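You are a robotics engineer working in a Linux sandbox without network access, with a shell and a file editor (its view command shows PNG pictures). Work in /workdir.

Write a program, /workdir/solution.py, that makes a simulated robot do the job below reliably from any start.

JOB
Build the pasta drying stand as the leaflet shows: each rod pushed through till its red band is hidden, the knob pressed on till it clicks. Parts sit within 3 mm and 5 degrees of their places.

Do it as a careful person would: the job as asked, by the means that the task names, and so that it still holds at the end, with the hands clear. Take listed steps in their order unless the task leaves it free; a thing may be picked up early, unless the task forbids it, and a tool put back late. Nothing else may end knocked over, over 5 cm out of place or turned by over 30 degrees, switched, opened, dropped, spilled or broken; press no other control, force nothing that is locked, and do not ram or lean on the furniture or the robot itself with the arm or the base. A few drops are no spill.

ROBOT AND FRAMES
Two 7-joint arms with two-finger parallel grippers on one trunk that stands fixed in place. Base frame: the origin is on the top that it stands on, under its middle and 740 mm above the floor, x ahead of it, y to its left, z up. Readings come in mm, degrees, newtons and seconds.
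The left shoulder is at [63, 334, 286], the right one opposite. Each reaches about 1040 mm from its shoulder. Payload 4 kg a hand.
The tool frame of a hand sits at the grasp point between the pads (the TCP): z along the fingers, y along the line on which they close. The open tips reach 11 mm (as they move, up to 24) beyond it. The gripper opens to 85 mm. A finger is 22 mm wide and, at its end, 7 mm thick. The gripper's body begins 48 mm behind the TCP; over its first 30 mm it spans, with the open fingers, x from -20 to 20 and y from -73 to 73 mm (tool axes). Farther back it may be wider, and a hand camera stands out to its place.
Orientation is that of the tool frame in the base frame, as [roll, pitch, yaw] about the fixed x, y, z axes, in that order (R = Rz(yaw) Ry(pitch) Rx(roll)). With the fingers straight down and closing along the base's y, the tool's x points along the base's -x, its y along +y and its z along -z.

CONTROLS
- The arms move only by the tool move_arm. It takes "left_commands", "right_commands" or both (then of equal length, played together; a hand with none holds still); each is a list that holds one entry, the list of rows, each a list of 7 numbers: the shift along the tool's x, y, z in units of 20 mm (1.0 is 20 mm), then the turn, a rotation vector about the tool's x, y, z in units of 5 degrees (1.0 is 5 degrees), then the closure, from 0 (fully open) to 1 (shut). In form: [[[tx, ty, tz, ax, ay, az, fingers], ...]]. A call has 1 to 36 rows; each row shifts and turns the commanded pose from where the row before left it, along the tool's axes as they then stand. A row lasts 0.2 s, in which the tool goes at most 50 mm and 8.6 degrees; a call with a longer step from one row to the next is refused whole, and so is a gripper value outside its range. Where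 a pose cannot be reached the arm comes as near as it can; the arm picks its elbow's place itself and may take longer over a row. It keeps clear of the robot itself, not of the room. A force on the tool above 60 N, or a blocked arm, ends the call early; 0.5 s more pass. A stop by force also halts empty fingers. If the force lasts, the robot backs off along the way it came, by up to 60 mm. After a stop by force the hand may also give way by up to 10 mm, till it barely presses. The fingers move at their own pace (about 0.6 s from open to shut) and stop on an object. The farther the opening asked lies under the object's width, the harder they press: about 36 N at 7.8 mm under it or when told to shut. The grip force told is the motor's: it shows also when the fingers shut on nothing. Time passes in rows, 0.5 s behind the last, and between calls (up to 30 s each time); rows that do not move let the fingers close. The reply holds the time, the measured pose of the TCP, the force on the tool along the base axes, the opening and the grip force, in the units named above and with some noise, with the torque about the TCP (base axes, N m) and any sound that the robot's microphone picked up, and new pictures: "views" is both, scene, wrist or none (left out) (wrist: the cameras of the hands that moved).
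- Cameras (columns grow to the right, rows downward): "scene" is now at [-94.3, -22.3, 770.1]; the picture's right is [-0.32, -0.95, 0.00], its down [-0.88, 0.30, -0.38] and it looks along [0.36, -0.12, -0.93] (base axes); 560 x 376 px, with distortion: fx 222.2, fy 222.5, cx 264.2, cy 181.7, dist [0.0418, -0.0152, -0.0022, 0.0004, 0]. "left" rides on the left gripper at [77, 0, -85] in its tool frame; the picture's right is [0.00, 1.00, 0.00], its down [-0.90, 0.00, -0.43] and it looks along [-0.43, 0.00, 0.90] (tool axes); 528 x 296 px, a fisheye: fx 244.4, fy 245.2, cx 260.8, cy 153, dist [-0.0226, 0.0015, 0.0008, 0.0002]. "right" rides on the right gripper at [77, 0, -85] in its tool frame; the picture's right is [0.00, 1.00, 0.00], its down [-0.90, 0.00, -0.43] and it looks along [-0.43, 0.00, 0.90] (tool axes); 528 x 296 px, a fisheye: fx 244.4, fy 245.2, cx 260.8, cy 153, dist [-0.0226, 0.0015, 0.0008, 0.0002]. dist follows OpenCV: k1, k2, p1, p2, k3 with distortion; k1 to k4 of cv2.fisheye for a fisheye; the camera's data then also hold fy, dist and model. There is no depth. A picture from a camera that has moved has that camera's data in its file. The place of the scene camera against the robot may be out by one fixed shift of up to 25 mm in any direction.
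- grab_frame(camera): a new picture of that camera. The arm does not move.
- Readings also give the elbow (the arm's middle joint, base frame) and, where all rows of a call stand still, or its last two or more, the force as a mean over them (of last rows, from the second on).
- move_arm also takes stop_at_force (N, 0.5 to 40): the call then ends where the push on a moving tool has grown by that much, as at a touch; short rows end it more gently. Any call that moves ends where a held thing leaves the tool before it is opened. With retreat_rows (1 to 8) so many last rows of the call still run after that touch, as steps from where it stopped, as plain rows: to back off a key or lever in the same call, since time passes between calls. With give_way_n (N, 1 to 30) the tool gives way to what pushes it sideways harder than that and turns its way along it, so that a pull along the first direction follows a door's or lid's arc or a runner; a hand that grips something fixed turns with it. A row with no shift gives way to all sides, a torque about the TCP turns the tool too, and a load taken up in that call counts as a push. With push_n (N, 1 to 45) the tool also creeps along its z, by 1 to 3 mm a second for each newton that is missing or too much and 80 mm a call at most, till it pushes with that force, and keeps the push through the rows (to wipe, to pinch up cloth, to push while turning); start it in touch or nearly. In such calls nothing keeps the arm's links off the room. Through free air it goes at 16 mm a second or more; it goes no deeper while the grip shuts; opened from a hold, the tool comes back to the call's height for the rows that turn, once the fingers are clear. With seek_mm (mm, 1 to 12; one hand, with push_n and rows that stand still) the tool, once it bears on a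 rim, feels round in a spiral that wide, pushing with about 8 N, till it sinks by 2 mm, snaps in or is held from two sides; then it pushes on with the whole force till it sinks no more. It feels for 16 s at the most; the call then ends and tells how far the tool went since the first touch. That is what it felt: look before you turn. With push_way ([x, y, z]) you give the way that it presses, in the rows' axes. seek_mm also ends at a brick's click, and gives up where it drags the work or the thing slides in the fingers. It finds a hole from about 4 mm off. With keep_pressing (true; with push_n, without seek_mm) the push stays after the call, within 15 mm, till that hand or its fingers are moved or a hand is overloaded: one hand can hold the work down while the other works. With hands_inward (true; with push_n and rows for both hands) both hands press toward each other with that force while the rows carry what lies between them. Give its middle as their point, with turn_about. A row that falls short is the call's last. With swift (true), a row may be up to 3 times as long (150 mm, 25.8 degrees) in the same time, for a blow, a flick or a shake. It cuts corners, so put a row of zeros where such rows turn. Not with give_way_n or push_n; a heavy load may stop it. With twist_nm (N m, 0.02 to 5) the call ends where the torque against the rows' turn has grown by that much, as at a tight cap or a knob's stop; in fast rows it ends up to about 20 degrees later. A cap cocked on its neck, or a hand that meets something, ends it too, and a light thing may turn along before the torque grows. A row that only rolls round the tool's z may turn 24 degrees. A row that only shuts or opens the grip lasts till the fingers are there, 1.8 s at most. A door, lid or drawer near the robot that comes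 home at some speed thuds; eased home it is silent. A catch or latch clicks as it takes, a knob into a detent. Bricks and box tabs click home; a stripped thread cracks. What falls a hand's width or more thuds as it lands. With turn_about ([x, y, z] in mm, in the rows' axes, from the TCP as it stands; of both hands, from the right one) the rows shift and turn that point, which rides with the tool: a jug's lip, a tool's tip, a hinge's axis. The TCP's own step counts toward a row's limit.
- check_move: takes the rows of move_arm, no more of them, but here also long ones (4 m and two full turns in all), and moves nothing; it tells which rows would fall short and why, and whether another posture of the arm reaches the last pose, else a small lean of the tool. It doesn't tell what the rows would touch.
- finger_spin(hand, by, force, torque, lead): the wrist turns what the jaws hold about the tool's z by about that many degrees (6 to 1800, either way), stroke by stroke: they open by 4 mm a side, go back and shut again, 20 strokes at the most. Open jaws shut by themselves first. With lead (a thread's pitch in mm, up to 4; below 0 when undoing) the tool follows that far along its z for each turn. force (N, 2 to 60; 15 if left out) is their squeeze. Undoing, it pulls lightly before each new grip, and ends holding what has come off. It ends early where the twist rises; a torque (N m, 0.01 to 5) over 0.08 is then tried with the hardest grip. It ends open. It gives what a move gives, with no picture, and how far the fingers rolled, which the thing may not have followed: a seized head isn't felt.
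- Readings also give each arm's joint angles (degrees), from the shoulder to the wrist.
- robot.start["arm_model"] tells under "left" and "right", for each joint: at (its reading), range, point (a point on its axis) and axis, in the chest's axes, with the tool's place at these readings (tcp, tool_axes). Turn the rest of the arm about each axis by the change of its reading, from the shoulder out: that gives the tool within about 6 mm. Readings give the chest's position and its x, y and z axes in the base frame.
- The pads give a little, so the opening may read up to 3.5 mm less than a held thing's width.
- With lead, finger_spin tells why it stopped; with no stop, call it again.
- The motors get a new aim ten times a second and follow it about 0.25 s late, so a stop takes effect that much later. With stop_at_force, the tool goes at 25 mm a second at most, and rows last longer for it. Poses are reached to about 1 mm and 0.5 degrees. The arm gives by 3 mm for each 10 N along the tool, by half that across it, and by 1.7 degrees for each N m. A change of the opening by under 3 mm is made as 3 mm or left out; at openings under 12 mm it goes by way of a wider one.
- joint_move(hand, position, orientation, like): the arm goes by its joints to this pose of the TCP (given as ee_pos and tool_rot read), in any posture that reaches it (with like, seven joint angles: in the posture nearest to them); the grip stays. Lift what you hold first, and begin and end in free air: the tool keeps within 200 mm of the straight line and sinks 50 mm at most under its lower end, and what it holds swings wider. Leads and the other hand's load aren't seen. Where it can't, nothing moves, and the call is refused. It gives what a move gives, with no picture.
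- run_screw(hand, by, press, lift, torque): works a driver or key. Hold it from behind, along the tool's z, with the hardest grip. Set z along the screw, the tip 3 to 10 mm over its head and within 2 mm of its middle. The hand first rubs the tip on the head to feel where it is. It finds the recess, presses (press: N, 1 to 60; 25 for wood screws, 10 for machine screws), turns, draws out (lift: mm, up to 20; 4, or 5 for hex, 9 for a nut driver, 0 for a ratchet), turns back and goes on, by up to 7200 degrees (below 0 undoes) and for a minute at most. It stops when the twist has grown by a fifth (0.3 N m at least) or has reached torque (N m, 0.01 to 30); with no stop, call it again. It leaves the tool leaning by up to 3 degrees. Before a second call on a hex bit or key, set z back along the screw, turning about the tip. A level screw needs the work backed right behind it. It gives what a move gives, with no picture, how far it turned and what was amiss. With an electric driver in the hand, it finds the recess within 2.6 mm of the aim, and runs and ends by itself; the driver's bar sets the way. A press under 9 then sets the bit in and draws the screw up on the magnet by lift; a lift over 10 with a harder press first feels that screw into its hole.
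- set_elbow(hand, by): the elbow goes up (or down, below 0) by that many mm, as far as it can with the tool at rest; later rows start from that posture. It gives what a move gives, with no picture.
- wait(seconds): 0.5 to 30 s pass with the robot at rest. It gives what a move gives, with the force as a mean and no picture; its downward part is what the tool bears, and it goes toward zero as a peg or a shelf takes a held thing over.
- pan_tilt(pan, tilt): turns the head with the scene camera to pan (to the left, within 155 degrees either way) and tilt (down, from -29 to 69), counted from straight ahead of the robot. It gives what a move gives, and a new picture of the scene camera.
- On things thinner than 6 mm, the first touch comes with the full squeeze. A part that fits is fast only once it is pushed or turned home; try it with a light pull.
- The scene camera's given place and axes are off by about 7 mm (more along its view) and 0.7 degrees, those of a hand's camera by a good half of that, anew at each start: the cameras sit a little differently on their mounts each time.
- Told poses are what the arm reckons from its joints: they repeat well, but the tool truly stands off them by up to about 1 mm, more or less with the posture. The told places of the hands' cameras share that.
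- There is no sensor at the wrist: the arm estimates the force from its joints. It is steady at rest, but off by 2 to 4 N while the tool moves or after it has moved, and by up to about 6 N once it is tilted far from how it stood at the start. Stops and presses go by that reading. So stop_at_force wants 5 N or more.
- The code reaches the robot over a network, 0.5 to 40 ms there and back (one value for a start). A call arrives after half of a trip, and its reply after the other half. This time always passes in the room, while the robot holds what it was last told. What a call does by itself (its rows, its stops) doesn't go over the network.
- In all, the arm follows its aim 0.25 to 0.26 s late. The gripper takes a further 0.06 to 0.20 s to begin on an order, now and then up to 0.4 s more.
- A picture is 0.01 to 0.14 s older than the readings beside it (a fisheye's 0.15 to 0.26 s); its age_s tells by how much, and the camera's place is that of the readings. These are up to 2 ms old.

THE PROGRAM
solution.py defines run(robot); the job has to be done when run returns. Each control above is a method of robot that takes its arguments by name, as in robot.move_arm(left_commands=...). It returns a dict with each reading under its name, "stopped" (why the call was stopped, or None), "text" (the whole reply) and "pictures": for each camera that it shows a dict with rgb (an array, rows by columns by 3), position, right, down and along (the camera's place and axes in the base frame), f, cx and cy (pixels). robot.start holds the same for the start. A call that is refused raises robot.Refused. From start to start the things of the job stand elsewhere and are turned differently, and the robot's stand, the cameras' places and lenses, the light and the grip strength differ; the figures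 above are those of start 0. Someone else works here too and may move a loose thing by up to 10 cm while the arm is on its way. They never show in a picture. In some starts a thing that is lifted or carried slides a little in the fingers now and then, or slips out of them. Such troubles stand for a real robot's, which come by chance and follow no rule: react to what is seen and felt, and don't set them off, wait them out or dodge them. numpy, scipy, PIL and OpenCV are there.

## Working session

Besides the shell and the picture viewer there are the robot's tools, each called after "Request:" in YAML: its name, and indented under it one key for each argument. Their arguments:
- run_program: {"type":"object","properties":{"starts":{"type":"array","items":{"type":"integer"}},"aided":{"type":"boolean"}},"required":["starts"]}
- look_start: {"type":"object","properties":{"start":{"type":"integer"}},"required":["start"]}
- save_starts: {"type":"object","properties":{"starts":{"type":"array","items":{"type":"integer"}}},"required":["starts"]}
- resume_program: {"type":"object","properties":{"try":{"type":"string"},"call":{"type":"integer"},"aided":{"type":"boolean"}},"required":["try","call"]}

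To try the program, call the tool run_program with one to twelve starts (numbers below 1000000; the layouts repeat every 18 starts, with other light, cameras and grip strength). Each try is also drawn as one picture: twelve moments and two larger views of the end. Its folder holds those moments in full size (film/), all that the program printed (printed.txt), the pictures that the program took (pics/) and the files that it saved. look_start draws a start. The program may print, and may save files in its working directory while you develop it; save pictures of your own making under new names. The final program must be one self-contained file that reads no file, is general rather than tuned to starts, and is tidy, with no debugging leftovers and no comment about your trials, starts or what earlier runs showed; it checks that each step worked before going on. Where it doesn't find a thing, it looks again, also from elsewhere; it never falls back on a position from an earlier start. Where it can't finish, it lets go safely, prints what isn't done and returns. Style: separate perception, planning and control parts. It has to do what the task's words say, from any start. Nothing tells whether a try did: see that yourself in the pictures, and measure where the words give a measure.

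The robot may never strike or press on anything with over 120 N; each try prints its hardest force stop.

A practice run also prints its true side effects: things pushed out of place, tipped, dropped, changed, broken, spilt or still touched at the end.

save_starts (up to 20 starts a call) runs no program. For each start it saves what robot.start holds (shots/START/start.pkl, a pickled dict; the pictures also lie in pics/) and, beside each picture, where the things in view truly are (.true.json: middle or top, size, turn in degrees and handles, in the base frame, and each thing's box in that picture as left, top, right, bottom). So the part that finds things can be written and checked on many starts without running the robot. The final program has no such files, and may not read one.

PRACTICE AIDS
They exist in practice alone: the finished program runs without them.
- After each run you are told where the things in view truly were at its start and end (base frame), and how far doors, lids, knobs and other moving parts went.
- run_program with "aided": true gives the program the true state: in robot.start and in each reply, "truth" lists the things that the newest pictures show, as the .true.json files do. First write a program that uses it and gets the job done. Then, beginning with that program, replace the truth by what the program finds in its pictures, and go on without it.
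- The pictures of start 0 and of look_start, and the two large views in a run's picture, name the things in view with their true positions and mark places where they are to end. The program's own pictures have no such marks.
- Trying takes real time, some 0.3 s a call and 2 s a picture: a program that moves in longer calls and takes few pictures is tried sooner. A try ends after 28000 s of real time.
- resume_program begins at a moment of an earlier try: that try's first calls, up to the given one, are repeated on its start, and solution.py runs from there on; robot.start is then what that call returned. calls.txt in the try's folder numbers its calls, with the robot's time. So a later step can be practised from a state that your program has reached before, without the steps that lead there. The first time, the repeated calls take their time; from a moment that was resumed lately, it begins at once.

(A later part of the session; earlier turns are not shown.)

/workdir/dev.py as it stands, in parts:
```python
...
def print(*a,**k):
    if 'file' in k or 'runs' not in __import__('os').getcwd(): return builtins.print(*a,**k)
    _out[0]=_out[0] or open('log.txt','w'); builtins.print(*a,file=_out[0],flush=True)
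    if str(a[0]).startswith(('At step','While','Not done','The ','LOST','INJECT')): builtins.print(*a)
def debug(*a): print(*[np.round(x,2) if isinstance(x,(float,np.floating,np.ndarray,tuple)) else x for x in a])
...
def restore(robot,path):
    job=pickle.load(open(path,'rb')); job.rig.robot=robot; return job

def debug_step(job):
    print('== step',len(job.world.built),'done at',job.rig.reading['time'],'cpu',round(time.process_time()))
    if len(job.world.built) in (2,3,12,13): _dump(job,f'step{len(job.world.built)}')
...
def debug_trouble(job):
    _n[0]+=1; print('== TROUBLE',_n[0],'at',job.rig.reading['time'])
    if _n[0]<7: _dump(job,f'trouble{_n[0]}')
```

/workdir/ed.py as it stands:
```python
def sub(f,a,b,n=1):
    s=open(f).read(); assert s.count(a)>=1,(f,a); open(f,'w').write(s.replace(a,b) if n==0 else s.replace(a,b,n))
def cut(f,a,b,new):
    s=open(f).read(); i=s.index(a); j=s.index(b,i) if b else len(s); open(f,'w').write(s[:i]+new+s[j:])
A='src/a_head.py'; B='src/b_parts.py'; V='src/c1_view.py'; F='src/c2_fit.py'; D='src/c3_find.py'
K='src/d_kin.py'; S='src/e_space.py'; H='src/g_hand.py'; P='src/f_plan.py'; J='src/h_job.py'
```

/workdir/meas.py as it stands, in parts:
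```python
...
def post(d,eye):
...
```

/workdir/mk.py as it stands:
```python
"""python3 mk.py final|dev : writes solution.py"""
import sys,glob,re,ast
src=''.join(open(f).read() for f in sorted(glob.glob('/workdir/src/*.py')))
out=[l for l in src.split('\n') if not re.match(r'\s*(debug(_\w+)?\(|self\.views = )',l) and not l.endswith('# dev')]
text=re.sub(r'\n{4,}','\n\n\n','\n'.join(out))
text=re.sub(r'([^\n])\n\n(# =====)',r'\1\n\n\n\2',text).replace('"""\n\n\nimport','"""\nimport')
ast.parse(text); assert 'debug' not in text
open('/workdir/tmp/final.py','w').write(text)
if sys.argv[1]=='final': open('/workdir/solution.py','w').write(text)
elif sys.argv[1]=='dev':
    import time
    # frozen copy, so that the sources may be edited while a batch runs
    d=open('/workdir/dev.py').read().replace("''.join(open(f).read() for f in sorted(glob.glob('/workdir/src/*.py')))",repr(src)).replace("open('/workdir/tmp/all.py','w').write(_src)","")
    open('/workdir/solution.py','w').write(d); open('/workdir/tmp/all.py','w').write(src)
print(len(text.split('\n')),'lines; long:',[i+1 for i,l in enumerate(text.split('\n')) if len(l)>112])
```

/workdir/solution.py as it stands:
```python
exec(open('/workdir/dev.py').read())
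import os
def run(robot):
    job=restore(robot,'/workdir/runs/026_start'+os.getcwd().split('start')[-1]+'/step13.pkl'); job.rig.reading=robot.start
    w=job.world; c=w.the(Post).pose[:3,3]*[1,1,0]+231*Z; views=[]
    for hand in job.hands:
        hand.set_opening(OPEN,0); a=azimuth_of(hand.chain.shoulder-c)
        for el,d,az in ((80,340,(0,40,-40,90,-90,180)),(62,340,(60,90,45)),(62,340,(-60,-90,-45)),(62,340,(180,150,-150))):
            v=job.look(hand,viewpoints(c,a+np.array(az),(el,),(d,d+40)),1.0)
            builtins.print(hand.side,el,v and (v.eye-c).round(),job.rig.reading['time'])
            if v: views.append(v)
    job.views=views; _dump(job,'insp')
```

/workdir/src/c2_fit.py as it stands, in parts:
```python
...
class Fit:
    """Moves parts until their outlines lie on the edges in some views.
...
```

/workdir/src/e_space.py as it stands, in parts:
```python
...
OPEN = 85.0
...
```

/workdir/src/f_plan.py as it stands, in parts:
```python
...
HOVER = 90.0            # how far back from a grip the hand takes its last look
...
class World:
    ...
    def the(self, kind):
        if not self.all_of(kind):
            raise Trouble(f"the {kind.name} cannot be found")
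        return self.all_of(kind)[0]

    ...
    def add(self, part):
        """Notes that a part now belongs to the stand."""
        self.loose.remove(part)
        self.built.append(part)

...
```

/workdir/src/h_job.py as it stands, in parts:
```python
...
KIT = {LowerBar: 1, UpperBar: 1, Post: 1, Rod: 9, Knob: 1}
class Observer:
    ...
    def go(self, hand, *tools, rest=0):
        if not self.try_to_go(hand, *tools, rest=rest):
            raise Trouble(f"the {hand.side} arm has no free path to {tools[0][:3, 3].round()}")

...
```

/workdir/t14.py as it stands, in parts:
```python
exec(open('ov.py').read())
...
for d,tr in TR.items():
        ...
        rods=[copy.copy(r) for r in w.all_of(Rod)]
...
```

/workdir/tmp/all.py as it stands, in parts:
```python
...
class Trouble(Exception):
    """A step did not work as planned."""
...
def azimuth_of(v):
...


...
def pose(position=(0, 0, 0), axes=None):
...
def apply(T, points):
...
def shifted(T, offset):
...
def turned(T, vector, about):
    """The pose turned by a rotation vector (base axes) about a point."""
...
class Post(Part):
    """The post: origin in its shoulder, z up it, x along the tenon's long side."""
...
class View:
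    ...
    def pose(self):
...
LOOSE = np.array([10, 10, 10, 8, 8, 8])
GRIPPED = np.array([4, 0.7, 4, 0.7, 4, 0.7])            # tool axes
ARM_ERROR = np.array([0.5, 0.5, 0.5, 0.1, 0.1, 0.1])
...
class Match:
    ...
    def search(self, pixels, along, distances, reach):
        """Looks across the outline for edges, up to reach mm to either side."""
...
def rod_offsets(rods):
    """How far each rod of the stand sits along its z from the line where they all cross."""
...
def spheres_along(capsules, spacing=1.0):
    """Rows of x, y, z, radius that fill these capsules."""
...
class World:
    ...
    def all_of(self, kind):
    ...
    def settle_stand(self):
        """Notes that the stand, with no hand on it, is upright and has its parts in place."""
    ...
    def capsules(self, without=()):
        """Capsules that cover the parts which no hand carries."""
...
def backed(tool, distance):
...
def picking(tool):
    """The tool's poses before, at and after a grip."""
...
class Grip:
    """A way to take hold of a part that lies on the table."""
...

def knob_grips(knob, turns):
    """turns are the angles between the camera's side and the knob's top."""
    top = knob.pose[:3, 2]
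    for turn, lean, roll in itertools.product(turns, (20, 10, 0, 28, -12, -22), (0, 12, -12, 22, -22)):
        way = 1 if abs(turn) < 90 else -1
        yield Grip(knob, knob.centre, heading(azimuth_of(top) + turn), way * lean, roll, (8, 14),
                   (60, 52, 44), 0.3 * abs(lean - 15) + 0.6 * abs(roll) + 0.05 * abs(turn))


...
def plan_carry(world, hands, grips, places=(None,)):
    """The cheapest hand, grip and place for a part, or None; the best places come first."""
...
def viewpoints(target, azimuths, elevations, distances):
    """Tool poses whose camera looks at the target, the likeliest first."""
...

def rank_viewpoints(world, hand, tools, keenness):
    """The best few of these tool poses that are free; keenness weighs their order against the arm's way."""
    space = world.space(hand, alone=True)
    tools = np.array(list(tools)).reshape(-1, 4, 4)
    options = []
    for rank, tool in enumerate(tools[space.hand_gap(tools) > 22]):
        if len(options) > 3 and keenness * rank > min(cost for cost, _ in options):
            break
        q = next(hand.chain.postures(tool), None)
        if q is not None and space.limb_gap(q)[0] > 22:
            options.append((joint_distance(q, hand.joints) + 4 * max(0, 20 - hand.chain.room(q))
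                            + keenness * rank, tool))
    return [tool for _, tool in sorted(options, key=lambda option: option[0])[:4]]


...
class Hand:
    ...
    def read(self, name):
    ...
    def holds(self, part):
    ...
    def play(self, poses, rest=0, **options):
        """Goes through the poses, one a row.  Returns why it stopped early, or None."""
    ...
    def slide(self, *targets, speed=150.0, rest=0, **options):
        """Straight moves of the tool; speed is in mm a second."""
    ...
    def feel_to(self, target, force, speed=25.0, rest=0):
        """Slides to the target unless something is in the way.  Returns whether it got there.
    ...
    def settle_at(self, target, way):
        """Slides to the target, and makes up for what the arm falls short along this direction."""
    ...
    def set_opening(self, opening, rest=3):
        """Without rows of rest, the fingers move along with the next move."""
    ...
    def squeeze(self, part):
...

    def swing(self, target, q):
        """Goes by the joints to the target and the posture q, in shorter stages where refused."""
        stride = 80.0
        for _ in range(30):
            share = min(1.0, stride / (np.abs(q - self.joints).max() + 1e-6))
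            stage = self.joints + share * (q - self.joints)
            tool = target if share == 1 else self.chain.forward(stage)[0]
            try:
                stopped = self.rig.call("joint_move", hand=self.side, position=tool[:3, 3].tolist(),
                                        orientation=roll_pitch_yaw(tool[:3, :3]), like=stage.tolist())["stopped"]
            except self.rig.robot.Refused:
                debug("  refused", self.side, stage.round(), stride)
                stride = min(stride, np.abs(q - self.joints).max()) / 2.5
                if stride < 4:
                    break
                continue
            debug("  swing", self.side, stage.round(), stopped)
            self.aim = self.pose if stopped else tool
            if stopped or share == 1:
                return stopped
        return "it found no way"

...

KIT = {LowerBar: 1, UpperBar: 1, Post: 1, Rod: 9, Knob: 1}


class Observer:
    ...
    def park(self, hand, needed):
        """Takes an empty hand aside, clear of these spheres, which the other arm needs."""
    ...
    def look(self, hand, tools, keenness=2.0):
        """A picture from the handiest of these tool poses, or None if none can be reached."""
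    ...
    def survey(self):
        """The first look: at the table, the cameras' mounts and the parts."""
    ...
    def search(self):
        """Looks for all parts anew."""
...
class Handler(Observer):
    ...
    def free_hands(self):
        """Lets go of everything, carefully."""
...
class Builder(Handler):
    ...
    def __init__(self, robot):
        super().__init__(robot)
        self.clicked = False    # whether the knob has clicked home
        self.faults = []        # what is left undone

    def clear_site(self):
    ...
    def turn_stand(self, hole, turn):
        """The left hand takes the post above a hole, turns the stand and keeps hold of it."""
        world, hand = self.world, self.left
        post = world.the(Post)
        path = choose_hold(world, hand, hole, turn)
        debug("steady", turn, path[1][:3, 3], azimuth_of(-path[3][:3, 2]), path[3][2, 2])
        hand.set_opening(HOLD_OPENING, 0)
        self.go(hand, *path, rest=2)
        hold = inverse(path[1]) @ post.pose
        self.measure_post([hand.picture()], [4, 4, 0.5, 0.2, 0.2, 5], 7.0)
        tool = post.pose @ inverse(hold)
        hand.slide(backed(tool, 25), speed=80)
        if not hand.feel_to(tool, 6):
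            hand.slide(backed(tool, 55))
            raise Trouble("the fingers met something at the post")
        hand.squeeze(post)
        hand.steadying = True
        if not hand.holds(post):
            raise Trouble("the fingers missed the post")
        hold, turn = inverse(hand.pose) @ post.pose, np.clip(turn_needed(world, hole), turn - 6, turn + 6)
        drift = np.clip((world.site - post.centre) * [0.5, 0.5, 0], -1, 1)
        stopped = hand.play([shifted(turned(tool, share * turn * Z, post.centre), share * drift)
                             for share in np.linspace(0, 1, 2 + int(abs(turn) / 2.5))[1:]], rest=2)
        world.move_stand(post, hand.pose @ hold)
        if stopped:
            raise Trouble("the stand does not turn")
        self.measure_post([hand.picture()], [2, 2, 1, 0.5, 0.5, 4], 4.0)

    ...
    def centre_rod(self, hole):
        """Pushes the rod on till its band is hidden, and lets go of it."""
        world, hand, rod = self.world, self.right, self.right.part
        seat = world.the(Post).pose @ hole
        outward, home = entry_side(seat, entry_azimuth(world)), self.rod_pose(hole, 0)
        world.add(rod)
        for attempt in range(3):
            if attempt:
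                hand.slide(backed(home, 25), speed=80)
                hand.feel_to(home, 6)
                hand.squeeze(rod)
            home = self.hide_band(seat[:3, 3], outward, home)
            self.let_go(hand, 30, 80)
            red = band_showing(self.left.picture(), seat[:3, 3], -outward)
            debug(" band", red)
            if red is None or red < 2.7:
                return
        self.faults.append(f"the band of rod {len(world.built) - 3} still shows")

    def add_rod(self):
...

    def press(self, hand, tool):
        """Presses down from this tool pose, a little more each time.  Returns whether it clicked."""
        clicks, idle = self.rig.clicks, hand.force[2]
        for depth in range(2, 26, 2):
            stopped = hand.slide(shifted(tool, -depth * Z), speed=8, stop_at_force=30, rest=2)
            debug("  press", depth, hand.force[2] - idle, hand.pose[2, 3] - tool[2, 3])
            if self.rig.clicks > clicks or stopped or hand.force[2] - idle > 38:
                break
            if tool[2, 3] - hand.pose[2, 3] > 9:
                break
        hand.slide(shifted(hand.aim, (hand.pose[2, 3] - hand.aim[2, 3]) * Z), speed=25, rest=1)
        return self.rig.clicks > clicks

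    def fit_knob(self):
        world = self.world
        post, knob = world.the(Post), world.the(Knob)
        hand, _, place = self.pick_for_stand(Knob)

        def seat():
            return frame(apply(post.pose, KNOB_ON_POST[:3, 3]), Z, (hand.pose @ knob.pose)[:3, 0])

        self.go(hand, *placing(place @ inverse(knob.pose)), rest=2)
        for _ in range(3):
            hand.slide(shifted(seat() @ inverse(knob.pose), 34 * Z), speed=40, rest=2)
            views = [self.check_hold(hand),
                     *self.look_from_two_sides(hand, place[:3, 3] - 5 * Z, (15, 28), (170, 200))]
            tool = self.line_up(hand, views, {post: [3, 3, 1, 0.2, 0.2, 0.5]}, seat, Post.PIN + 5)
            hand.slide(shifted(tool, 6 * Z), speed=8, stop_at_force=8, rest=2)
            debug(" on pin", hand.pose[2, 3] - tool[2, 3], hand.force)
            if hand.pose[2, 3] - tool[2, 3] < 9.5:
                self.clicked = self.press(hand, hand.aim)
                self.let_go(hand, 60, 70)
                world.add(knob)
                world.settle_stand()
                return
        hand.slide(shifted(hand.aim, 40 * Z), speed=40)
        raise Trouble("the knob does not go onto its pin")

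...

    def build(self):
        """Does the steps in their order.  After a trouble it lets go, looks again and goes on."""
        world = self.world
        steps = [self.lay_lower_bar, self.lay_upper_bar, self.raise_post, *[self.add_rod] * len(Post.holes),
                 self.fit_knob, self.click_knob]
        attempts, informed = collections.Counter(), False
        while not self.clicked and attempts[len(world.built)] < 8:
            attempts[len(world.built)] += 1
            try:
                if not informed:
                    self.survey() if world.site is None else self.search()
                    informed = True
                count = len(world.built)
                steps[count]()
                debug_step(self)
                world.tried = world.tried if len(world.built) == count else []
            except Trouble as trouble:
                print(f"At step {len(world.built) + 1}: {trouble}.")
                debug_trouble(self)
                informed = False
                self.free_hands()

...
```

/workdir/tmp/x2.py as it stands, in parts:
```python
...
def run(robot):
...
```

```bash
cd /workdir && ls -t tmp | head -20 && cat tmp/x1.py && cat tr.py && python3 tr.py 026 | head -90
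```

```text
all.py
m.png
x2.py
x1.py
final.py
e1.py
peeps.pkl
d14.py
l9.txt
fakeB.txt
fakeA.txt
nopath_7_3.pkl
nopath_4_2.pkl
nopath_11_3.pkl
nopath_10_2.pkl
nopath_2_1.pkl
nopath_10_1.pkl
a.txt
w8.png
world8.pkl
exec(open('/workdir/dev.py').read())
def offs(job,robot):
    out=[]
    r=robot.grab_frame(camera='scene'); T=r['truth']; T=T['things'] if isinstance(T,dict) else T
    post=[x for x in T if x['name']=='drilled post'][0]
    o=np.full(9,np.nan)
    for x in T:
        if x['name']=='drying rod':
            i=round((x['centre'][2]-151)/20); u=heading(x['yaw'])[:2]
            o[i]=u@(np.array(x['centre'][:2])-post['centre'][:2])
    return o,post['centre'],post['yaw']
def run(robot):
    job=restore(robot,'/workdir/runs/026_start120/step12.pkl'); job.rig.reading=robot.start
    w,hand=job.world,job.left; post=w.the(Post); hole=Post.holes[8]
    def cycle(turn,rate,close,ease=False):
        p=copy.copy(post)
        tool=post_holds(post,hole,entry_azimuth(w)+180+10)[0]
        hand.set_opening(HOLD_OPENING,0); job.go(hand,backed(tool,55),tool,rest=2)
        hold=inverse(tool)@post.pose
        post.filled=9
        seen=copy.copy(post); Fit({seen:[4,4,.5,.2,.2,.1]},[hand.picture()],7.,among=w.built[3:]); w.move_stand(post,seen.pose)
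        tool=post.pose@inverse(hold); hand.slide(backed(tool,25),speed=80); hand.feel_to(tool,6)
        if close=='soft':
            for o in (44,41,38,35,32,26): hand.set_opening(o,1)
        else: hand.squeeze(post)
        hand.steadying=True; hold=inverse(hand.pose)@post.pose
        if turn:
            s=np.linspace(0,1,2+int(abs(turn)/rate))[1:]
            if ease: s=(1-np.cos(np.pi*s))/2
            hand.play([turned(tool,x*turn*Z,post.centre) for x in s],rest=2)
        w.move_stand(post,hand.pose@hold); f=hand.force
        job.release_post(); return f
    for name,a in (('grip',(0,1,'hard')),('turn',(-20,2.5,'hard')),('slow',(-20,0.8,'hard',True)),('softslow',(-20,0.8,'soft',True)),('softturn',(-20,2.5,'soft'))):
        o0=offs(job,robot)[0]
        for k in range(8):
            f=cycle(*a); o,c,y=offs(job,robot); print(name,o.round(1),c,y,f)
        builtins.print(name,(o-o0).round(1),np.sqrt(np.nanmean((o-o0)**2)).round(2))
import sys,glob,json,numpy as np
for d in sorted(glob.glob(f'runs/{sys.argv[1]}_start*')):
    H={}
    steps=[float(l.split()[5]) for l in open(d+'/log.txt') if l.startswith('== step')]
    for l in open(d+'/truth.txt'):
        t,T=json.loads(l); post=[x for x in T if x[0]=='drilled post']
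        if not post: continue
        for n,c,yaw,tilt in T:
            if n=='drying rod' and c[2]>140 and np.hypot(c[0]-post[0][1][0],c[1]-post[0][1][1])<9:
                i=round((c[2]-151)/20)
                if t<steps[3+i]-4.5: continue
                a=np.radians(yaw); u=np.array([np.cos(a),np.sin(a)])
                if i not in H: H[i]=[np.sign(u@[-.6,.8]),{}]
                k=int(np.searchsorted(steps,t-0.01))
                H[i][1].setdefault(k,[]).append(H[i][0]*u@(np.array(c[:2])-post[0][1][:2]))
    print(d)
    for i in sorted(H): print('  ',i+1,' '*6*i,' '.join(f'{np.mean(v):5.1f}' for k,v in sorted(H[i][1].items())))
runs/026_start108
   1    1.0   0.6   0.2   0.4   0.2   0.0   0.5   0.5  -0.4  -0.5  -0.6
   2          0.6   0.9   1.3   1.3   1.3   0.9   1.2   0.2   0.1   0.0
   3                0.0   0.4   0.0   0.0   0.0  -0.0  -0.8  -0.9  -1.0
   4                      0.3   0.0   0.7   0.1   0.0   0.1   0.2   0.0
   5                            0.6   0.2   0.3  -0.5  -0.1   0.1   0.0
   6                                  1.2   0.8   0.0   0.6   0.8   0.7
   7                                       -0.2  -0.8  -0.2  -0.2   0.0
   8                                             -1.0  -0.7  -1.0  -1.0
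   9                                                    1.2   1.2   1.2
runs/026_start110
   1    1.4   1.1   1.2   1.3   2.0   1.9   2.0   1.9   2.3   2.1   2.2
   2          1.0   0.2  -0.0  -0.1   0.4   0.2   0.1   0.1  -0.2  -0.3
   3                0.3   0.9   1.1   1.3   1.3   2.0   2.0   1.8   2.0
   4                      1.4   1.9   2.9   2.6   3.4   3.2   3.3   3.2
   5                           -0.2  -0.1   0.1   0.3   0.5   0.1   0.0
   6                                  1.2   1.0   1.1   1.4   1.4   1.4
   7                                       -0.2   0.6   0.1   0.2   0.2
   8                                              0.6   0.9   1.8   2.0
   9                                                    0.7   0.8   0.9
runs/026_start113
   1   -0.8  -0.0   0.1   0.1   0.5   1.1   0.7   0.2   0.8   0.8   0.9
   2         -0.2  -1.0  -1.7  -0.9  -0.2  -0.9  -0.8  -0.8  -1.0  -1.0
   3               -0.5  -0.0   0.0   0.7   0.7   0.5   1.2   1.1   1.1
   4                     -0.5   0.1  -0.8  -0.5  -0.9  -0.9  -0.8  -0.9
   5                            0.0  -0.0   0.0   0.3   0.1   0.1   0.0
   6                                 -0.2  -0.9  -0.7  -0.8  -0.8  -0.9
   7                                        0.0   0.5   1.0   1.0   1.0
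   8                                              0.7   0.9   0.9   1.0
   9                                                    0.8   0.8   0.8
runs/026_start114
   1    0.1   0.2   0.8   0.8   0.7   0.9   1.0   1.2   1.1   1.4   1.4
   2          0.0   0.0   0.0   0.0   0.0  -0.3  -0.0  -0.2   0.0   0.0
   3               -0.4   0.2  -0.0   0.0   0.1  -0.2  -0.0   0.0   0.0
   4                     -0.4  -0.2  -1.0  -0.7  -0.8  -0.3   0.0   0.0
   5                           -0.4  -1.1  -0.2   0.0   0.0   0.0   0.0
   6                                  0.0   0.8   1.0   2.0   1.3   1.3
   7                                       -0.6  -0.3   0.8   0.1   0.0
   8                                              0.0   0.7   0.9   1.0
   9                                                    0.1   0.1   0.8
runs/026_start115
   1    0.5   0.1  -0.0   0.2   0.3   0.2   0.1   0.2  -0.0   0.0   0.0
   2         -0.5  -0.2  -0.3  -0.8  -1.7  -1.1  -1.1  -1.4  -1.5  -2.2
   3               -0.2  -0.5  -0.0   0.3   1.3   1.0   1.0   0.8   0.0
   4                      0.6   0.9   0.3   0.8   0.9   1.4   1.8   0.3
   5                            0.7   1.0   2.2   2.8   2.4   3.2   2.8
   6                                  0.2   0.8   0.2   0.2   1.1   0.9
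   7                                        0.5  -0.7  -0.7   0.0   0.0
   8                                              0.9   0.9   0.9   1.0
   9                                                    0.1   0.3   0.9
runs/026_start120
   1    0.6   0.3  -0.0  -0.5  -1.0  -0.9  -1.0  -1.0  -1.3  -1.4  -1.4
   2         -0.2  -0.3  -1.1  -1.5  -2.0  -1.8  -2.2  -2.0  -2.0  -1.9
   3                0.0  -0.2  -0.4   0.0   0.0  -0.5  -0.9  -1.0  -1.0
   4                     -0.3   0.2   0.2   0.7   0.7   1.0   1.3   1.3
   5                           -0.6  -1.1  -1.8  -2.6  -2.9  -2.9  -2.8
   6                                  0.8  -0.0   0.4   0.4   0.0   0.0
   7                                       -0.4  -0.0   0.2   0.9   1.0
   8                                             -0.4  -0.2   0.0   0.0
   9                                                    0.4   0.8   0.8
```

```bash
cd /workdir && cp -r src src_v3 && cat > tmp/e1.py <<'EOF'
from ed import *
sub(H,'''    def swing(self, target, q):''','''    def squeeze_gently(self, part):
        """Meets the part in small steps, so that it gets no jolt."""
        for spare in (6, 3, 0, -3, -6, -12):
            self.set_opening(part.width + spare, 1)

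    def swing(self, target, q):''')
sub(J,'''        hand.squeeze(post)
        hand.steadying = True''','''        hand.squeeze_gently(post)
        hand.steadying = True''')
sub(J,'''        stopped = hand.play([shifted(turned(tool, share * turn * Z, post.centre), share * drift)
                             for share in np.linspace(0, 1, 2 + int(abs(turn) / 2.5))[1:]], rest=2)
''','''        shares = np.sin(np.linspace(0, np.pi / 2, 2 + int(min(abs(turn) / 0.8, 32)))[1:]) ** 2
        stopped = hand.play([shifted(turned(tool, share * turn * Z, post.centre), share * drift)
                             for share in shares], rest=2)
''')
sub(J,'''        """The left hand takes the post above a hole, turns the stand and keeps hold of it."""''',
'''        """The left hand takes the post above a hole, turns the stand and keeps hold of it.

        The rods lie loose in their holes and creep when the stand is jolted, so it goes gently.
        """''')
sub(J,'''    def press(self, hand, tool):''','''    def measure_rods(self, views):
        """Measures the rods of the stand.  Returns how far each is off centre, or NaN if it is unseen."""
        world = self.world
        rods = world.all_of(Rod)
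        fit = Fit(dict.fromkeys(rods, SEATED), views, 6.0, among=world.built[2:])
        self.views = views
        debug("rods", rod_offsets(rods), [sup(fit, rod) for rod in rods])
        return np.where([fit.support[rod][TIP, 1] > 2 for rod in rods], rod_offsets(rods), np.nan)

    def shift_rod(self, rod, distance):
        """Takes a rod of the stand by an end and slides it along its z."""
        plan = plan_carry(self.world, self.hands, rod_end_grips(rod))
        if plan is None:
            raise Trouble("no hand can get at a rod that is off centre")
        hand, grip, _ = plan
        tool, axis = grip.tool, rod.pose[:3, 2]
        debug("shift", hand.side, rod.centre, distance, grip.cost, grip.opening, tool[:3, 2])
        self.world.tried.append(tool)
        hand.set_opening(grip.opening, 0)
        self.go(hand, *picking(tool))
        hand.slide(backed(tool, 28), speed=80, rest=1)
        if hand.feel_to(tool, 6, rest=2):
            hand.squeeze_gently(rod)
            if hand.holds(rod):
                hand.settle_at(shifted(hand.pose, distance * axis), axis)
            hand.set_opening(grip.opening)
        hand.slide(backed(hand.aim, HOVER), speed=80)

    def true_rods(self):
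        """Checks from above that each rod is still centred, and shifts those that have crept."""
        world, views = self.world, []
        for elevation in (80, 68, 80, 68, 80):
            world.settle_stand()
            for hand in self.hands:
                hand.set_opening(OPEN, 0)
                views += filter(None, [self.look(hand, views_of_fan(world, hand, elevation), 1.0)])
            offsets = self.measure_rods(views) if views else np.full(len(Post.holes), np.nan)
            if (np.abs(offsets) < CREEP).all():
                self.centred = True
                return
            for rod, offset in zip(world.all_of(Rod), offsets):
                if abs(offset) >= CREEP:
                    self.shift_rod(rod, -offset)
                    views = []
        raise Trouble("the rods cannot all be seen to be centred")

    def press(self, hand, tool):''')
sub(J,'''                world.add(knob)
                world.settle_stand()
''','''                world.add(knob)
                world.settle_stand()
                self.centred = False
''')
sub(J,'''        self.faults = []        # what is left undone
''','''        self.centred = False    # whether all rods were seen to be centred
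''')
sub(J,'''            if red is None or red < 2.7:
                return
        self.faults.append(f"the band of rod {len(world.built) - 3} still shows")
''','''            if red is None or red < 2.7:
                return
''')
cut(J,'    def build(self):','def run(robot)','''    def next_step(self, attempts):
        """The step that is due, or None.  The knob doesn't wait for rods that will not be centred."""
        count = len(self.world.built)
        steps = [self.lay_lower_bar, self.lay_upper_bar, self.raise_post, *[self.add_rod] * len(Post.holes)]
        if count < len(steps):
            return steps[count]
        if count > len(steps) and not self.clicked:
            return self.click_knob
        if not self.centred and attempts[count, self.true_rods] < 2:
            return self.true_rods
        return self.fit_knob if count == len(steps) else None

    def build(self):
        """Does the steps in their order.  After a trouble it lets go, looks again and goes on."""
        world, attempts, informed = self.world, collections.Counter(), False
        while True:
            try:
                if not informed:
                    attempts[len(world.built), self.search] += 1
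                    self.survey() if world.site is None else self.search()
                    informed = True
                count, step = len(world.built), self.next_step(attempts)
                if step is None:
                    return
                attempts[count, step] += 1
                step()
                debug_step(self)
                world.tried = world.tried if len(world.built) == count else []
            except Trouble as trouble:
                print(f"At step {len(world.built) + 1}: {trouble}.")
                debug_trouble(self)
                informed = False
                self.free_hands()
                if max(attempts.values()) >= 8:
                    return

    def finish(self):
        """Takes the hands away and tells what isn't done."""
        world, faults = self.world, []
        self.free_hands()
        for hand in self.hands:
            with contextlib.suppress(Trouble):
                self.park(hand, spheres_along(world.capsules()))
        for kind, count in KIT.items():
            lacking = count - sum(type(part) is kind for part in world.built)
            if lacking:
                faults.append(f"{kind.name}: {lacking} of {count} not fitted")
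        if not self.centred:
            faults.append("the rods were not all seen to be centred")
        if not self.clicked:
            faults.append("the knob has not clicked")
        print("Not done: " + "; ".join(faults) + "." if faults else "The stand is built.")


''')
sub(J,'''KIT = {LowerBar: 1, UpperBar: 1, Post: 1, Rod: 9, Knob: 1}
''','''KIT = {LowerBar: 1, UpperBar: 1, Post: 1, Rod: 9, Knob: 1}
CREEP = 1.8             # a rod that is so far off centre is shifted back
''')
sub(F,'''GRIPPED = np''','''SEATED = np.array([3, 3, 0.3, 0.4, 0.4, 1.5])
GRIPPED = np''')
sub(P,'''def knob_grips(knob, turns):''','''def rod_end_grips(rod):
    """Grips on either end of a rod in the stand, leaning out of the fan."""
    for way, side, lean in itertools.product((1, -1), (1, -1), (30, 45, 15, 60, 0)):
        outward = way * rod.pose[:3, 2]
        yield Grip(rod, rod.centre + 135 * outward, side * outward, side * lean, 0, (3.5, 8.5), (29, 22),
                   0.2 * abs(lean - 35))


def knob_grips(knob, turns):''')
sub(P,'''def rank_viewpoints(''','''def views_of_fan(world, hand, elevation):
    """Tool poses for a picture of all rods of the stand."""
    middle = apply(world.the(Post).pose, Post.holes[4][:3, 3])
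    azimuths = azimuth_of(hand.chain.shoulder - middle) + np.array([0, 40, -40, 90, -90, 180])
    return viewpoints(middle, azimuths, (elevation,), (340, 380))


def rank_viewpoints(''')
EOF
PYTHONPATH=. python3 tmp/e1.py && python3 t14.py 2>&1 | head -14
```

```text
029_start110 
           [ 2.2 -0.3  2.   3.2  0.   1.4  0.2  2.   0.9]
[0]        [ 1.5 -0.2  0.8  2.  -0.3  1.2  0.4  2.5  2.5] [14, 7, 14, 7, 14, 9, 7, 14, 14]
[1]        [2.2 0.4 1.3 3.1 0.  1.6 0.3 1.8 1.6] [14, 7, 11, 14, 10, 14, 14, 7, 7]
[2]        [ 1.5 -0.4  0.4  2.3 -0.5  0.9  1.   1.7  3. ] [14, 7, 7, 14, 14, 7, 14, 7, 14]
[3]        [ 2.  -0.3  1.1  3.2 -0.4  0.7  0.   1.3  0.9] [14, 14, 14, 14, 14, 14, 14, 14, 14]
[4]        [ 1.7  0.1  1.   2.6 -0.4  0.9 -0.1  1.6  1.2] [7, 14, 14, 14, 14, 14, 14, 10, 14]
[5]        [ 1.6 -0.5  1.3  3.   0.1  1.4  0.6  2.4  2.1] [14, 7, 14, 14, 13, 13, 14, 7, 13]
[6]        [ 1.6 -0.3  0.8  2.7 -0.3  0.9  0.1  1.4  1.2] [14, 14, 14, 14, 14, 14, 14, 14, 14]
[0, 3]     [ 1.9 -0.2  1.2  2.7 -0.2  1.1  0.2  1.7  1.4] [28, 21, 28, 21, 28, 28, 21, 28, 28]
[1, 4]     [ 1.9  0.2  1.   2.7 -0.4  1.  -0.   1.8  1.4] [21, 21, 25, 28, 24, 28, 28, 17, 27]
[3, 4, 5]  [ 1.9 -0.1  1.2  2.8 -0.3  1.1  0.3  1.9  1.4] [35, 35, 41, 42, 41, 42, 42, 30, 39]
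[0, 1, 2,  [ 1.9 -0.   1.2  2.8 -0.3  1.2  0.4  1.9  1.6] [91, 70, 85, 91, 93, 98, 91, 72, 92]
028_start120 
```

```bash
cd /workdir && cat > tmp/e1.py <<'EOF'
from ed import *
sub(J,'''                if max(attempts.values()) >= 8:''','''                if attempts[len(world.built), self.search] >= 7:''')
EOF
PYTHONPATH=. python3 tmp/e1.py && cat > tmp/x3.py <<'EOF'
exec(open('/workdir/dev.py').read())
import os
def offs(job,robot):
    r=robot.grab_frame(camera='scene'); T=r['truth']; T=T['things'] if isinstance(T,dict) else T
    post=[x for x in T if x['name']=='drilled post'][0]
    o=np.full(9,np.nan); rods=job.world.all_of(Rod)
    for x in T:
        if x['name']=='drying rod':
            i=round((x['centre'][2]-151)/20); u=rods[i].pose[:2,2]
            o[i]=u@(np.array(x['centre'][:2])-post['centre'][:2])
    return o.round(1),post['centre'],post['yaw']
def run(robot):
    job=restore(robot,'/workdir/runs/026_start'+os.getcwd().split('start')[-1]+'/step13.pkl'); job.rig.reading=robot.start
    job.centred=False
    m,s=job.measure_rods,job.shift_rod
    def mm(v):
        o=m(v); builtins.print('meas',o.round(1),job.rig.reading['time']); builtins.print('true',*offs(job,robot)); return o
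    def ss(rod,d):
        s(rod,d); builtins.print('after',job.world.all_of(Rod).index(rod),round(d,1),*offs(job,robot),job.rig.reading['time'])
    job.measure_rods,job.shift_rod=mm,ss
    job.true_rods(); job.finish()
EOF
cp tmp/x3.py solution.py
```

```text
(no output)
```

Request:
resume_program:
  try: "026_start110"
  call: 454
  aided: true

```text
start 110: the program ran to its end; ended at 819 s after 54 calls; force stops 0; side effects: none; picture: runs/031_start110/film.png
truly, at the start (base frame, mm): lower foot bar middle [248.0, -190.0, 15.0], turned 74.0 degrees; upper foot bar middle [216.0, 62.0, 15.0], turned 170.0 degrees; drilled post middle [319.0, 162.0, 27.0], turned 90.0 degrees; drying rod middle [325.0, -657.0, 18.0], turned 180.0 degrees; drying rod middle [325.0, -627.0, 18.0], turned 180.0 degrees; drying rod middle [325.0, -598.0, 18.0], turned 180.0 degrees; drying rod middle [325.0, -569.0, 18.0], turned 180.0 degrees; drying rod middle [325.0, -541.0, 18.0], turned 180.0 degrees; drying rod middle [325.0, -512.0, 18.0], turned 180.0 degrees; drying rod middle [325.0, -483.0, 18.0], turned 180.0 degrees; drying rod middle [325.0, -734.0, 6.0], turned -6.0 degrees; drying rod middle [440.0, -312.0, 6.0], turned 67.0 degrees; acorn knob middle [455.0, -64.0, 17.0], turned 45.0 degrees
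truly, at the end (base frame, mm): lower foot bar middle [304.0, -80.0, 15.0], turned 143.0 degrees; upper foot bar middle [304.0, -80.0, 15.0], turned -127.0 degrees; drilled post middle [304.0, -80.0, 174.0], turned -39.0 degrees; drying rod middle [305.0, -80.0, 291.0], turned 102.0 degrees; drying rod middle [305.0, -80.0, 271.0], turned 81.0 degrees; drying rod middle [304.0, -80.0, 231.0], turned 41.0 degrees; drying rod middle [305.0, -79.0, 251.0], turned 62.0 degrees; drying rod middle [305.0, -80.0, 211.0], turned 22.0 degrees; drying rod middle [306.0, -80.0, 191.0], turned 1.0 degrees; drying rod middle [304.0, -79.0, 171.0], turned -19.0 degrees; drying rod middle [304.0, -79.0, 311.0], turned -59.0 degrees; drying rod middle [304.0, -81.0, 151.0], turned 141.0 degrees; acorn knob middle [304.0, -80.0, 353.0], turned 63.0 degrees; brood frame middle [235.0, 711.0, 65.0], turned 90.0 degrees
meas [ 2.2  0.2  1.4  2.9 -0.1  1.2  0.3  2.   1.6] 738.0
true [ 2.2 -0.3  2.   3.2  0.   1.4  0.1  2.   0.9] [304.0, -80.0, 174.0] -39.0
after 0 -2.2 [ 0.6 -0.3  2.   3.2  0.   1.4  1.1  2.   0.9] [304.0, -80.0, 174.0] -39.0 758.8
after 3 -2.9 [ 0.6 -0.3  2.   0.   0.   1.4  0.1  2.   0.9] [304.0, -80.0, 174.0] -39.0 783.2
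after 7 -2.0 [ 0.6 -0.3  2.   0.9  0.   1.4  0.1 -0.2  0.9] [304.0, -80.0, 174.0] -39.0 801.2
meas [-0.1 -0.2  1.2 -0.3 -0.5  0.6  0.2  0.1  1.3] 810.1
true [ 0.6 -0.3  2.   0.9  0.   1.4  0.1 -0.2  0.9] [304.0, -80.0, 174.0] -39.0
The stand is built.
```

```bash
cd /workdir && (OMP_NUM_THREADS=1 timeout 500 python3 fake.py 3 2>&1 | tail -8) && python3 mk.py dev && nproc && cat sm.py
```

```text
   take rod right [ 325. -569.   20.] 28.94 22 397.4
   take rod right [ 325. -598.   21.] 30.67 22 447.8
   take rod right [ 325. -626.   21.] 32.4 29 498.2
   take rod right [ 325. -656.   20.] 34.2 36 548.6
   take knob left [ 363. -292.   16.] 1.6 60 594.4
  HEARD heard: snap 642.3
The stand is built.
  time 663 calls 333 pics 150 swings 6 cpu 34
2653 lines; long: [1475, 1657, 1908, 2193, 2349]
2
import sys,glob,re,numpy as np
for d in sorted(glob.glob(f'runs/{sys.argv[1]}_start*')):
    t=open(d+'/log.txt').read().split('\n')
    print('##',d)
    for l in t:
        if l.startswith(('At step','While','Not done','LOST','  stop','  refused','Traceback','The robot','aside')) or 'HEARD' in l and 'snap' not in l: print('  ',l.replace('the force on the tool changed by as much as was asked; the commanded pose now lies on the row\'s line, as far along as the tool got','F')[:150])
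    print('   sliver',' '.join(l.split()[1] for l in t if l.startswith(' sliver')),'| band',' '.join(l.split()[1] for l in t if l.startswith(' band')))
    if 0: print('   peep',[l.split()[1] for l in t if l.startswith(' peep')],'band',[l[6:] for l in t if l.startswith(' band') and l!=' band [0.0, 0.0]'])
```

Request:
run_program:
  starts: [129,137,139,141,142,143,134]

```text
start 129: the program ran to its end; ended at 808 s after 502 calls; force stops 0; side effects: none; picture: runs/032_start129/film.png
truly, at the start (base frame, mm): lower foot bar middle [222.0, -181.0, 15.0], turned -70.0 degrees; upper foot bar middle [270.0, 72.0, 15.0], turned -7.0 degrees; drilled post middle [319.0, 162.0, 27.0], turned 90.0 degrees; drying rod middle [325.0, -657.0, 18.0], turned 180.0 degrees; drying rod middle [325.0, -627.0, 18.0], turned 180.0 degrees; drying rod middle [325.0, -598.0, 18.0], turned 180.0 degrees; drying rod middle [325.0, -569.0, 18.0], turned 180.0 degrees; drying rod middle [325.0, -541.0, 18.0], turned 180.0 degrees; drying rod middle [325.0, -512.0, 18.0], turned 180.0 degrees; drying rod middle [325.0, -483.0, 18.0], turned 180.0 degrees; drying rod middle [325.0, -454.0, 18.0], turned 180.0 degrees; drying rod middle [325.0, -425.0, 18.0], turned 180.0 degrees; acorn knob middle [367.0, -294.0, 17.0], turned -21.0 degrees
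truly, at the end (base frame, mm): lower foot bar middle [244.0, -80.0, 15.0], turned -28.0 degrees; upper foot bar middle [245.0, -81.0, 15.0], turned 62.0 degrees; drilled post middle [244.0, -80.0, 174.0], turned -30.0 degrees; drying rod middle [244.0, -80.0, 311.0], turned 130.0 degrees; drying rod middle [245.0, -81.0, 291.0], turned 110.0 degrees; drying rod middle [245.0, -81.0, 271.0], turned 90.0 degrees; drying rod middle [244.0, -81.0, 251.0], turned 70.0 degrees; drying rod middle [244.0, -80.0, 231.0], turned 50.0 degrees; drying rod middle [244.0, -80.0, 211.0], turned 30.0 degrees; drying rod middle [244.0, -80.0, 191.0], turned 10.0 degrees; drying rod middle [244.0, -80.0, 171.0], turned -10.0 degrees; drying rod middle [245.0, -80.0, 151.0], turned -30.0 degrees; acorn knob middle [244.0, -80.0, 353.0], turned 17.0 degrees; brood frame middle [235.0, 711.0, 65.0], turned 90.0 degrees
The stand is built.

start 137: the program ran to its end; ended at 902 s after 540 calls; force stops 0; side effects: none; picture: runs/032_start137/film.png
truly, at the start (base frame, mm): lower foot bar middle [77.0, -161.0, 15.0], turned 31.0 degrees; upper foot bar middle [196.0, 37.0, 15.0], turned -4.0 degrees; drilled post middle [219.0, 162.0, 27.0], turned 90.0 degrees; drying rod middle [245.0, -739.0, 6.0], turned 167.0 degrees; drying rod middle [201.0, -657.0, 18.0], turned 0.0 degrees; drying rod middle [225.0, -598.0, 18.0], turned 180.0 degrees; drying rod middle [225.0, -569.0, 18.0], turned 180.0 degrees; drying rod middle [225.0, -541.0, 18.0], turned 180.0 degrees; drying rod middle [225.0, -512.0, 18.0], turned 180.0 degrees; drying rod middle [225.0, -483.0, 18.0], turned 180.0 degrees; drying rod middle [225.0, -454.0, 18.0], turned 180.0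 degrees; drying rod middle [225.0, -425.0, 18.0], turned 180.0 degrees; acorn knob middle [239.0, -367.0, 17.0], turned -92.0 degrees
truly, at the end (base frame, mm): lower foot bar middle [276.0, -98.0, 15.0], turned 144.0 degrees; upper foot bar middle [276.0, -98.0, 15.0], turned 54.0 degrees; drilled post middle [276.0, -98.0, 174.0], turned -38.0 degrees; drying rod middle [277.0, -98.0, 271.0], turned 82.0 degrees; drying rod middle [276.0, -98.0, 311.0], turned 123.0 degrees; drying rod middle [277.0, -98.0, 291.0], turned 102.0 degrees; drying rod middle [276.0, -97.0, 251.0], turned 63.0 degrees; drying rod middle [276.0, -98.0, 211.0], turned 22.0 degrees; drying rod middle [277.0, -98.0, 231.0], turned 43.0 degrees; drying rod middle [276.0, -98.0, 191.0], turned 2.0 degrees; drying rod middle [276.0, -98.0, 171.0], turned -17.0 degrees; drying rod middle [277.0, -97.0, 151.0], turned -38.0 degrees; acorn knob middle [276.0, -98.0, 353.0], turned 18.0 degrees; brood frame middle [135.0, 711.0, 65.0], turned 90.0 degrees
At step 10: the rod did not come along.
LOST rod [ 351.5 -602.    97.1]
The stand is built.

start 139: the program ran to its end; ended at 799 s after 500 calls; force stops 0; side effects: none; picture: runs/032_start139/film.png
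truly, at the start (base frame, mm): lower foot bar middle [178.0, 75.0, 15.0], turned -73.0 degrees; upper foot bar middle [408.0, 107.0, 15.0], turned -75.0 degrees; drilled post middle [269.0, 412.0, 27.0], turned 90.0 degrees; drying rod middle [275.0, -407.0, 18.0], turned 180.0 degrees; drying rod middle [275.0, -377.0, 18.0], turned 180.0 degrees; drying rod middle [275.0, -348.0, 18.0], turned 180.0 degrees; drying rod middle [225.0, -510.0, 6.0], turned -160.0 degrees; drying rod middle [275.0, -291.0, 18.0], turned 180.0 degrees; drying rod middle [275.0, -262.0, 18.0], turned 180.0 degrees; drying rod middle [275.0, -233.0, 18.0], turned 180.0 degrees; drying rod middle [275.0, -204.0, 18.0], turned 180.0 degrees; drying rod middle [275.0, -138.0, 6.0], turned 4.0 degrees; acorn knob middle [351.0, 479.0, 17.0], turned -51.0 degrees
truly, at the end (base frame, mm): lower foot bar middle [296.0, 20.0, 15.0], turned -26.0 degrees; upper foot bar middle [296.0, 20.0, 15.0], turned 64.0 degrees; drilled post middle [297.0, 20.0, 174.0], turned -28.0 degrees; drying rod middle [297.0, 20.0, 291.0], turned 113.0 degrees; drying rod middle [296.0, 21.0, 271.0], turned 92.0 degrees; drying rod middle [297.0, 19.0, 251.0], turned 72.0 degrees; drying rod middle [297.0, 21.0, 311.0], turned 132.0 degrees; drying rod middle [296.0, 21.0, 231.0], turned 52.0 degrees; drying rod middle [297.0, 19.0, 211.0], turned 32.0 degrees; drying rod middle [297.0, 19.0, 191.0], turned 12.0 degrees; drying rod middle [296.0, 20.0, 171.0], turned -8.0 degrees; drying rod middle [296.0, 19.0, 151.0], turned 152.0 degrees; acorn knob middle [297.0, 20.0, 353.0], turned 36.0 degrees
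The stand is built.

start 141: the program ran to its end; ended at 1046 s after 593 calls; force stops 0; side effects: none; picture: runs/032_start141/film.png
truly, at the start (base frame, mm): lower foot bar middle [308.0, -295.0, 15.0], turned -4.0 degrees; upper foot bar middle [256.0, 36.0, 15.0], turned 142.0 degrees; drilled post middle [269.0, 212.0, 27.0], turned 90.0 degrees; drying rod middle [275.0, -607.0, 18.0], turned 180.0 degrees; drying rod middle [275.0, -577.0, 18.0], turned 180.0 degrees; drying rod middle [275.0, -548.0, 18.0], turned 180.0 degrees; drying rod middle [209.0, -699.0, 6.0], turned -5.0 degrees; drying rod middle [275.0, -491.0, 18.0], turned 180.0 degrees; drying rod middle [275.0, -462.0, 18.0], turned 180.0 degrees; drying rod middle [275.0, -433.0, 18.0], turned 180.0 degrees; drying rod middle [275.0, -404.0, 18.0], turned 180.0 degrees; drying rod middle [275.0, -375.0, 18.0], turned 180.0 degrees; acorn knob middle [328.0, -134.0, 17.0], turned 28.0 degrees
truly, at the end (base frame, mm): lower foot bar middle [303.0, -136.0, 15.0], turned -45.0 degrees; upper foot bar middle [303.0, -136.0, 15.0], turned -135.0 degrees; drilled post middle [303.0, -136.0, 174.0], turned -47.0 degrees; drying rod middle [303.0, -136.0, 291.0], turned 93.0 degrees; drying rod middle [304.0, -136.0, 271.0], turned 74.0 degrees; drying rod middle [304.0, -136.0, 251.0], turned 53.0 degrees; drying rod middle [304.0, -136.0, 311.0], turned -67.0 degrees; drying rod middle [304.0, -136.0, 231.0], turned 34.0 degrees; drying rod middle [304.0, -136.0, 211.0], turned 14.0 degrees; drying rod middle [303.0, -136.0, 191.0], turned -6.0 degrees; drying rod middle [303.0, -137.0, 171.0], turned -27.0 degrees; drying rod middle [304.0, -136.0, 151.0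], turned -47.0 degrees; acorn knob middle [303.0, -136.0, 353.0], turned 125.0 degrees
At step 1: the fingers missed the knob.
At step 1: the right arm has no free path to [359. 117.  89.].
At step 1: the right arm has no free path to [409. 106.  89.].
The stand is built.

start 142: the program ran to its end; ended at 947 s after 576 calls; force stops 0; side effects: none; picture: runs/032_start142/film.png
truly, at the start (base frame, mm): lower foot bar middle [156.0, -182.0, 15.0], turned -92.0 degrees; upper foot bar middle [236.0, 31.0, 15.0], turned 176.0 degrees; drilled post middle [219.0, 162.0, 27.0], turned 90.0 degrees; drying rod middle [225.0, -657.0, 18.0], turned 180.0 degrees; drying rod middle [225.0, -627.0, 18.0], turned 180.0 degrees; drying rod middle [225.0, -598.0, 18.0], turned 180.0 degrees; drying rod middle [225.0, -569.0, 18.0], turned 180.0 degrees; drying rod middle [244.0, -765.0, 6.0], turned -160.0 degrees; drying rod middle [225.0, -512.0, 18.0], turned 180.0 degrees; drying rod middle [225.0, -483.0, 18.0], turned 180.0 degrees; drying rod middle [225.0, -454.0, 18.0], turned 180.0 degrees; drying rod middle [244.0, -250.0, 6.0], turned 80.0 degrees; acorn knob middle [314.0, -101.0, 17.0], turned -71.0 degrees; leaflet middle [-136.0, -609.0, 133.0], turned 110.0 degrees
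truly, at the end (base frame, mm): lower foot bar middle [277.0, -100.0, 15.0], turned -36.0 degrees; upper foot bar middle [278.0, -100.0, 15.0], turned -126.0 degrees; drilled post middle [278.0, -100.0, 174.0], turned -38.0 degrees; drying rod middle [277.0, -100.0, 291.0], turned 103.0 degrees; drying rod middle [278.0, -100.0, 251.0], turned 62.0 degrees; drying rod middle [278.0, -100.0, 271.0], turned 83.0 degrees; drying rod middle [278.0, -100.0, 231.0], turned 42.0 degrees; drying rod middle [278.0, -99.0, 311.0], turned 122.0 degrees; drying rod middle [278.0, -100.0, 211.0], turned 23.0 degrees; drying rod middle [278.0, -100.0, 191.0], turned 3.0 degrees; drying rod middle [278.0, -101.0, 171.0], turned -18.0 degrees; drying rod middle [279.0, -100.0, 151.0], turned 142.0 degrees; acorn knob middle [278.0, -100.0, 353.0], turned 60.0 degrees; brood frame middle [135.0, 711.0, 65.0], turned 90.0 degrees
At step 1: the fingers missed the knob.
The stand is built.

start 143: the program ran to its end; ended at 918 s after 547 calls; force stops 0; side effects: none; picture: runs/032_start143/film.png
truly, at the start (base frame, mm): lower foot bar middle [187.0, -203.0, 15.0], turned 92.0 degrees; upper foot bar middle [348.0, -45.0, 15.0], turned 80.0 degrees; drilled post middle [219.0, 162.0, 27.0], turned 90.0 degrees; drying rod middle [173.0, -769.0, 6.0], turned 175.0 degrees; drying rod middle [225.0, -626.0, 18.0], turned -180.0 degrees; drying rod middle [225.0, -597.0, 18.0], turned -180.0 degrees; drying rod middle [225.0, -568.0, 18.0], turned -180.0 degrees; drying rod middle [261.0, -220.0, 6.0], turned -90.0 degrees; drying rod middle [225.0, -512.0, 18.0], turned 180.0 degrees; drying rod middle [225.0, -483.0, 18.0], turned 180.0 degrees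; drying rod middle [225.0, -454.0, 18.0], turned 180.0 degrees; drying rod middle [225.0, -425.0, 18.0], turned 180.0 degrees; acorn knob middle [100.0, -220.0, 17.0], turned -52.0 degrees
truly, at the end (base frame, mm): lower foot bar middle [238.0, -22.0, 15.0], turned 160.0 degrees; upper foot bar middle [238.0, -22.0, 15.0], turned -110.0 degrees; drilled post middle [238.0, -22.0, 174.0], turned -21.0 degrees; drying rod middle [239.0, -22.0, 311.0], turned 139.0 degrees; drying rod middle [239.0, -23.0, 271.0], turned 99.0 degrees; drying rod middle [239.0, -22.0, 291.0], turned 119.0 degrees; drying rod middle [239.0, -22.0, 251.0], turned 79.0 degrees; drying rod middle [238.0, -23.0, 151.0], turned -21.0 degrees; drying rod middle [238.0, -22.0, 231.0], turned 59.0 degrees; drying rod middle [239.0, -22.0, 211.0], turned 39.0 degrees; drying rod middle [238.0, -23.0, 191.0], turned 19.0 degrees; drying rod middle [238.0, -23.0, 171.0], turned -1.0 degrees; acorn knob middle [238.0, -22.0, 353.0], turned 10.0 degrees; brood frame middle [135.0, 711.0, 65.0], turned 90.0 degrees
The stand is built.

start 134: the program ran to its end; ended at 870 s after 546 calls; force stops 0; side effects: none; picture: runs/032_start134/film.png
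truly, at the start (base frame, mm): lower foot bar middle [165.0, -232.0, 15.0], turned -1.0 degrees; upper foot bar middle [236.0, -2.0, 15.0], turned 134.0 degrees; drilled post middle [269.0, 162.0, 27.0], turned 90.0 degrees; drying rod middle [275.0, -657.0, 18.0], turned 180.0 degrees; drying rod middle [275.0, -626.0, 18.0], turned -180.0 degrees; drying rod middle [260.0, -753.0, 6.0], turned -153.0 degrees; drying rod middle [275.0, -568.0, 18.0], turned -180.0 degrees; drying rod middle [275.0, -541.0, 18.0], turned 180.0 degrees; drying rod middle [275.0, -512.0, 18.0], turned 180.0 degrees; drying rod middle [275.0, -483.0, 18.0], turned 180.0 degrees; drying rod middle [275.0, -454.0, 18.0], turned 180.0 degrees; drying rod middle [293.0, -356.0, 6.0], turned 4.0 degrees; acorn knob middle [360.0, -150.0, 17.0], turned 90.0 degrees
truly, at the end (base frame, mm): lower foot bar middle [329.0, -183.0, 15.0], turned 123.0 degrees; upper foot bar middle [329.0, -184.0, 15.0], turned -147.0 degrees; drilled post middle [329.0, -184.0, 174.0], turned -58.0 degrees; drying rod middle [329.0, -183.0, 291.0], turned 82.0 degrees; drying rod middle [330.0, -183.0, 271.0], turned 62.0 degrees; drying rod middle [330.0, -183.0, 311.0], turned 102.0 degrees; drying rod middle [330.0, -184.0, 231.0], turned 22.0 degrees; drying rod middle [330.0, -183.0, 251.0], turned 42.0 degrees; drying rod middle [331.0, -183.0, 211.0], turned 2.0 degrees; drying rod middle [329.0, -183.0, 191.0], turned -18.0 degrees; drying rod middle [330.0, -184.0, 171.0], turned -37.0 degrees; drying rod middle [330.0, -184.0, 151.0], turned 122.0 degrees; acorn knob middle [329.0, -184.0, 353.0], turned 54.0 degrees
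The stand is built.
```

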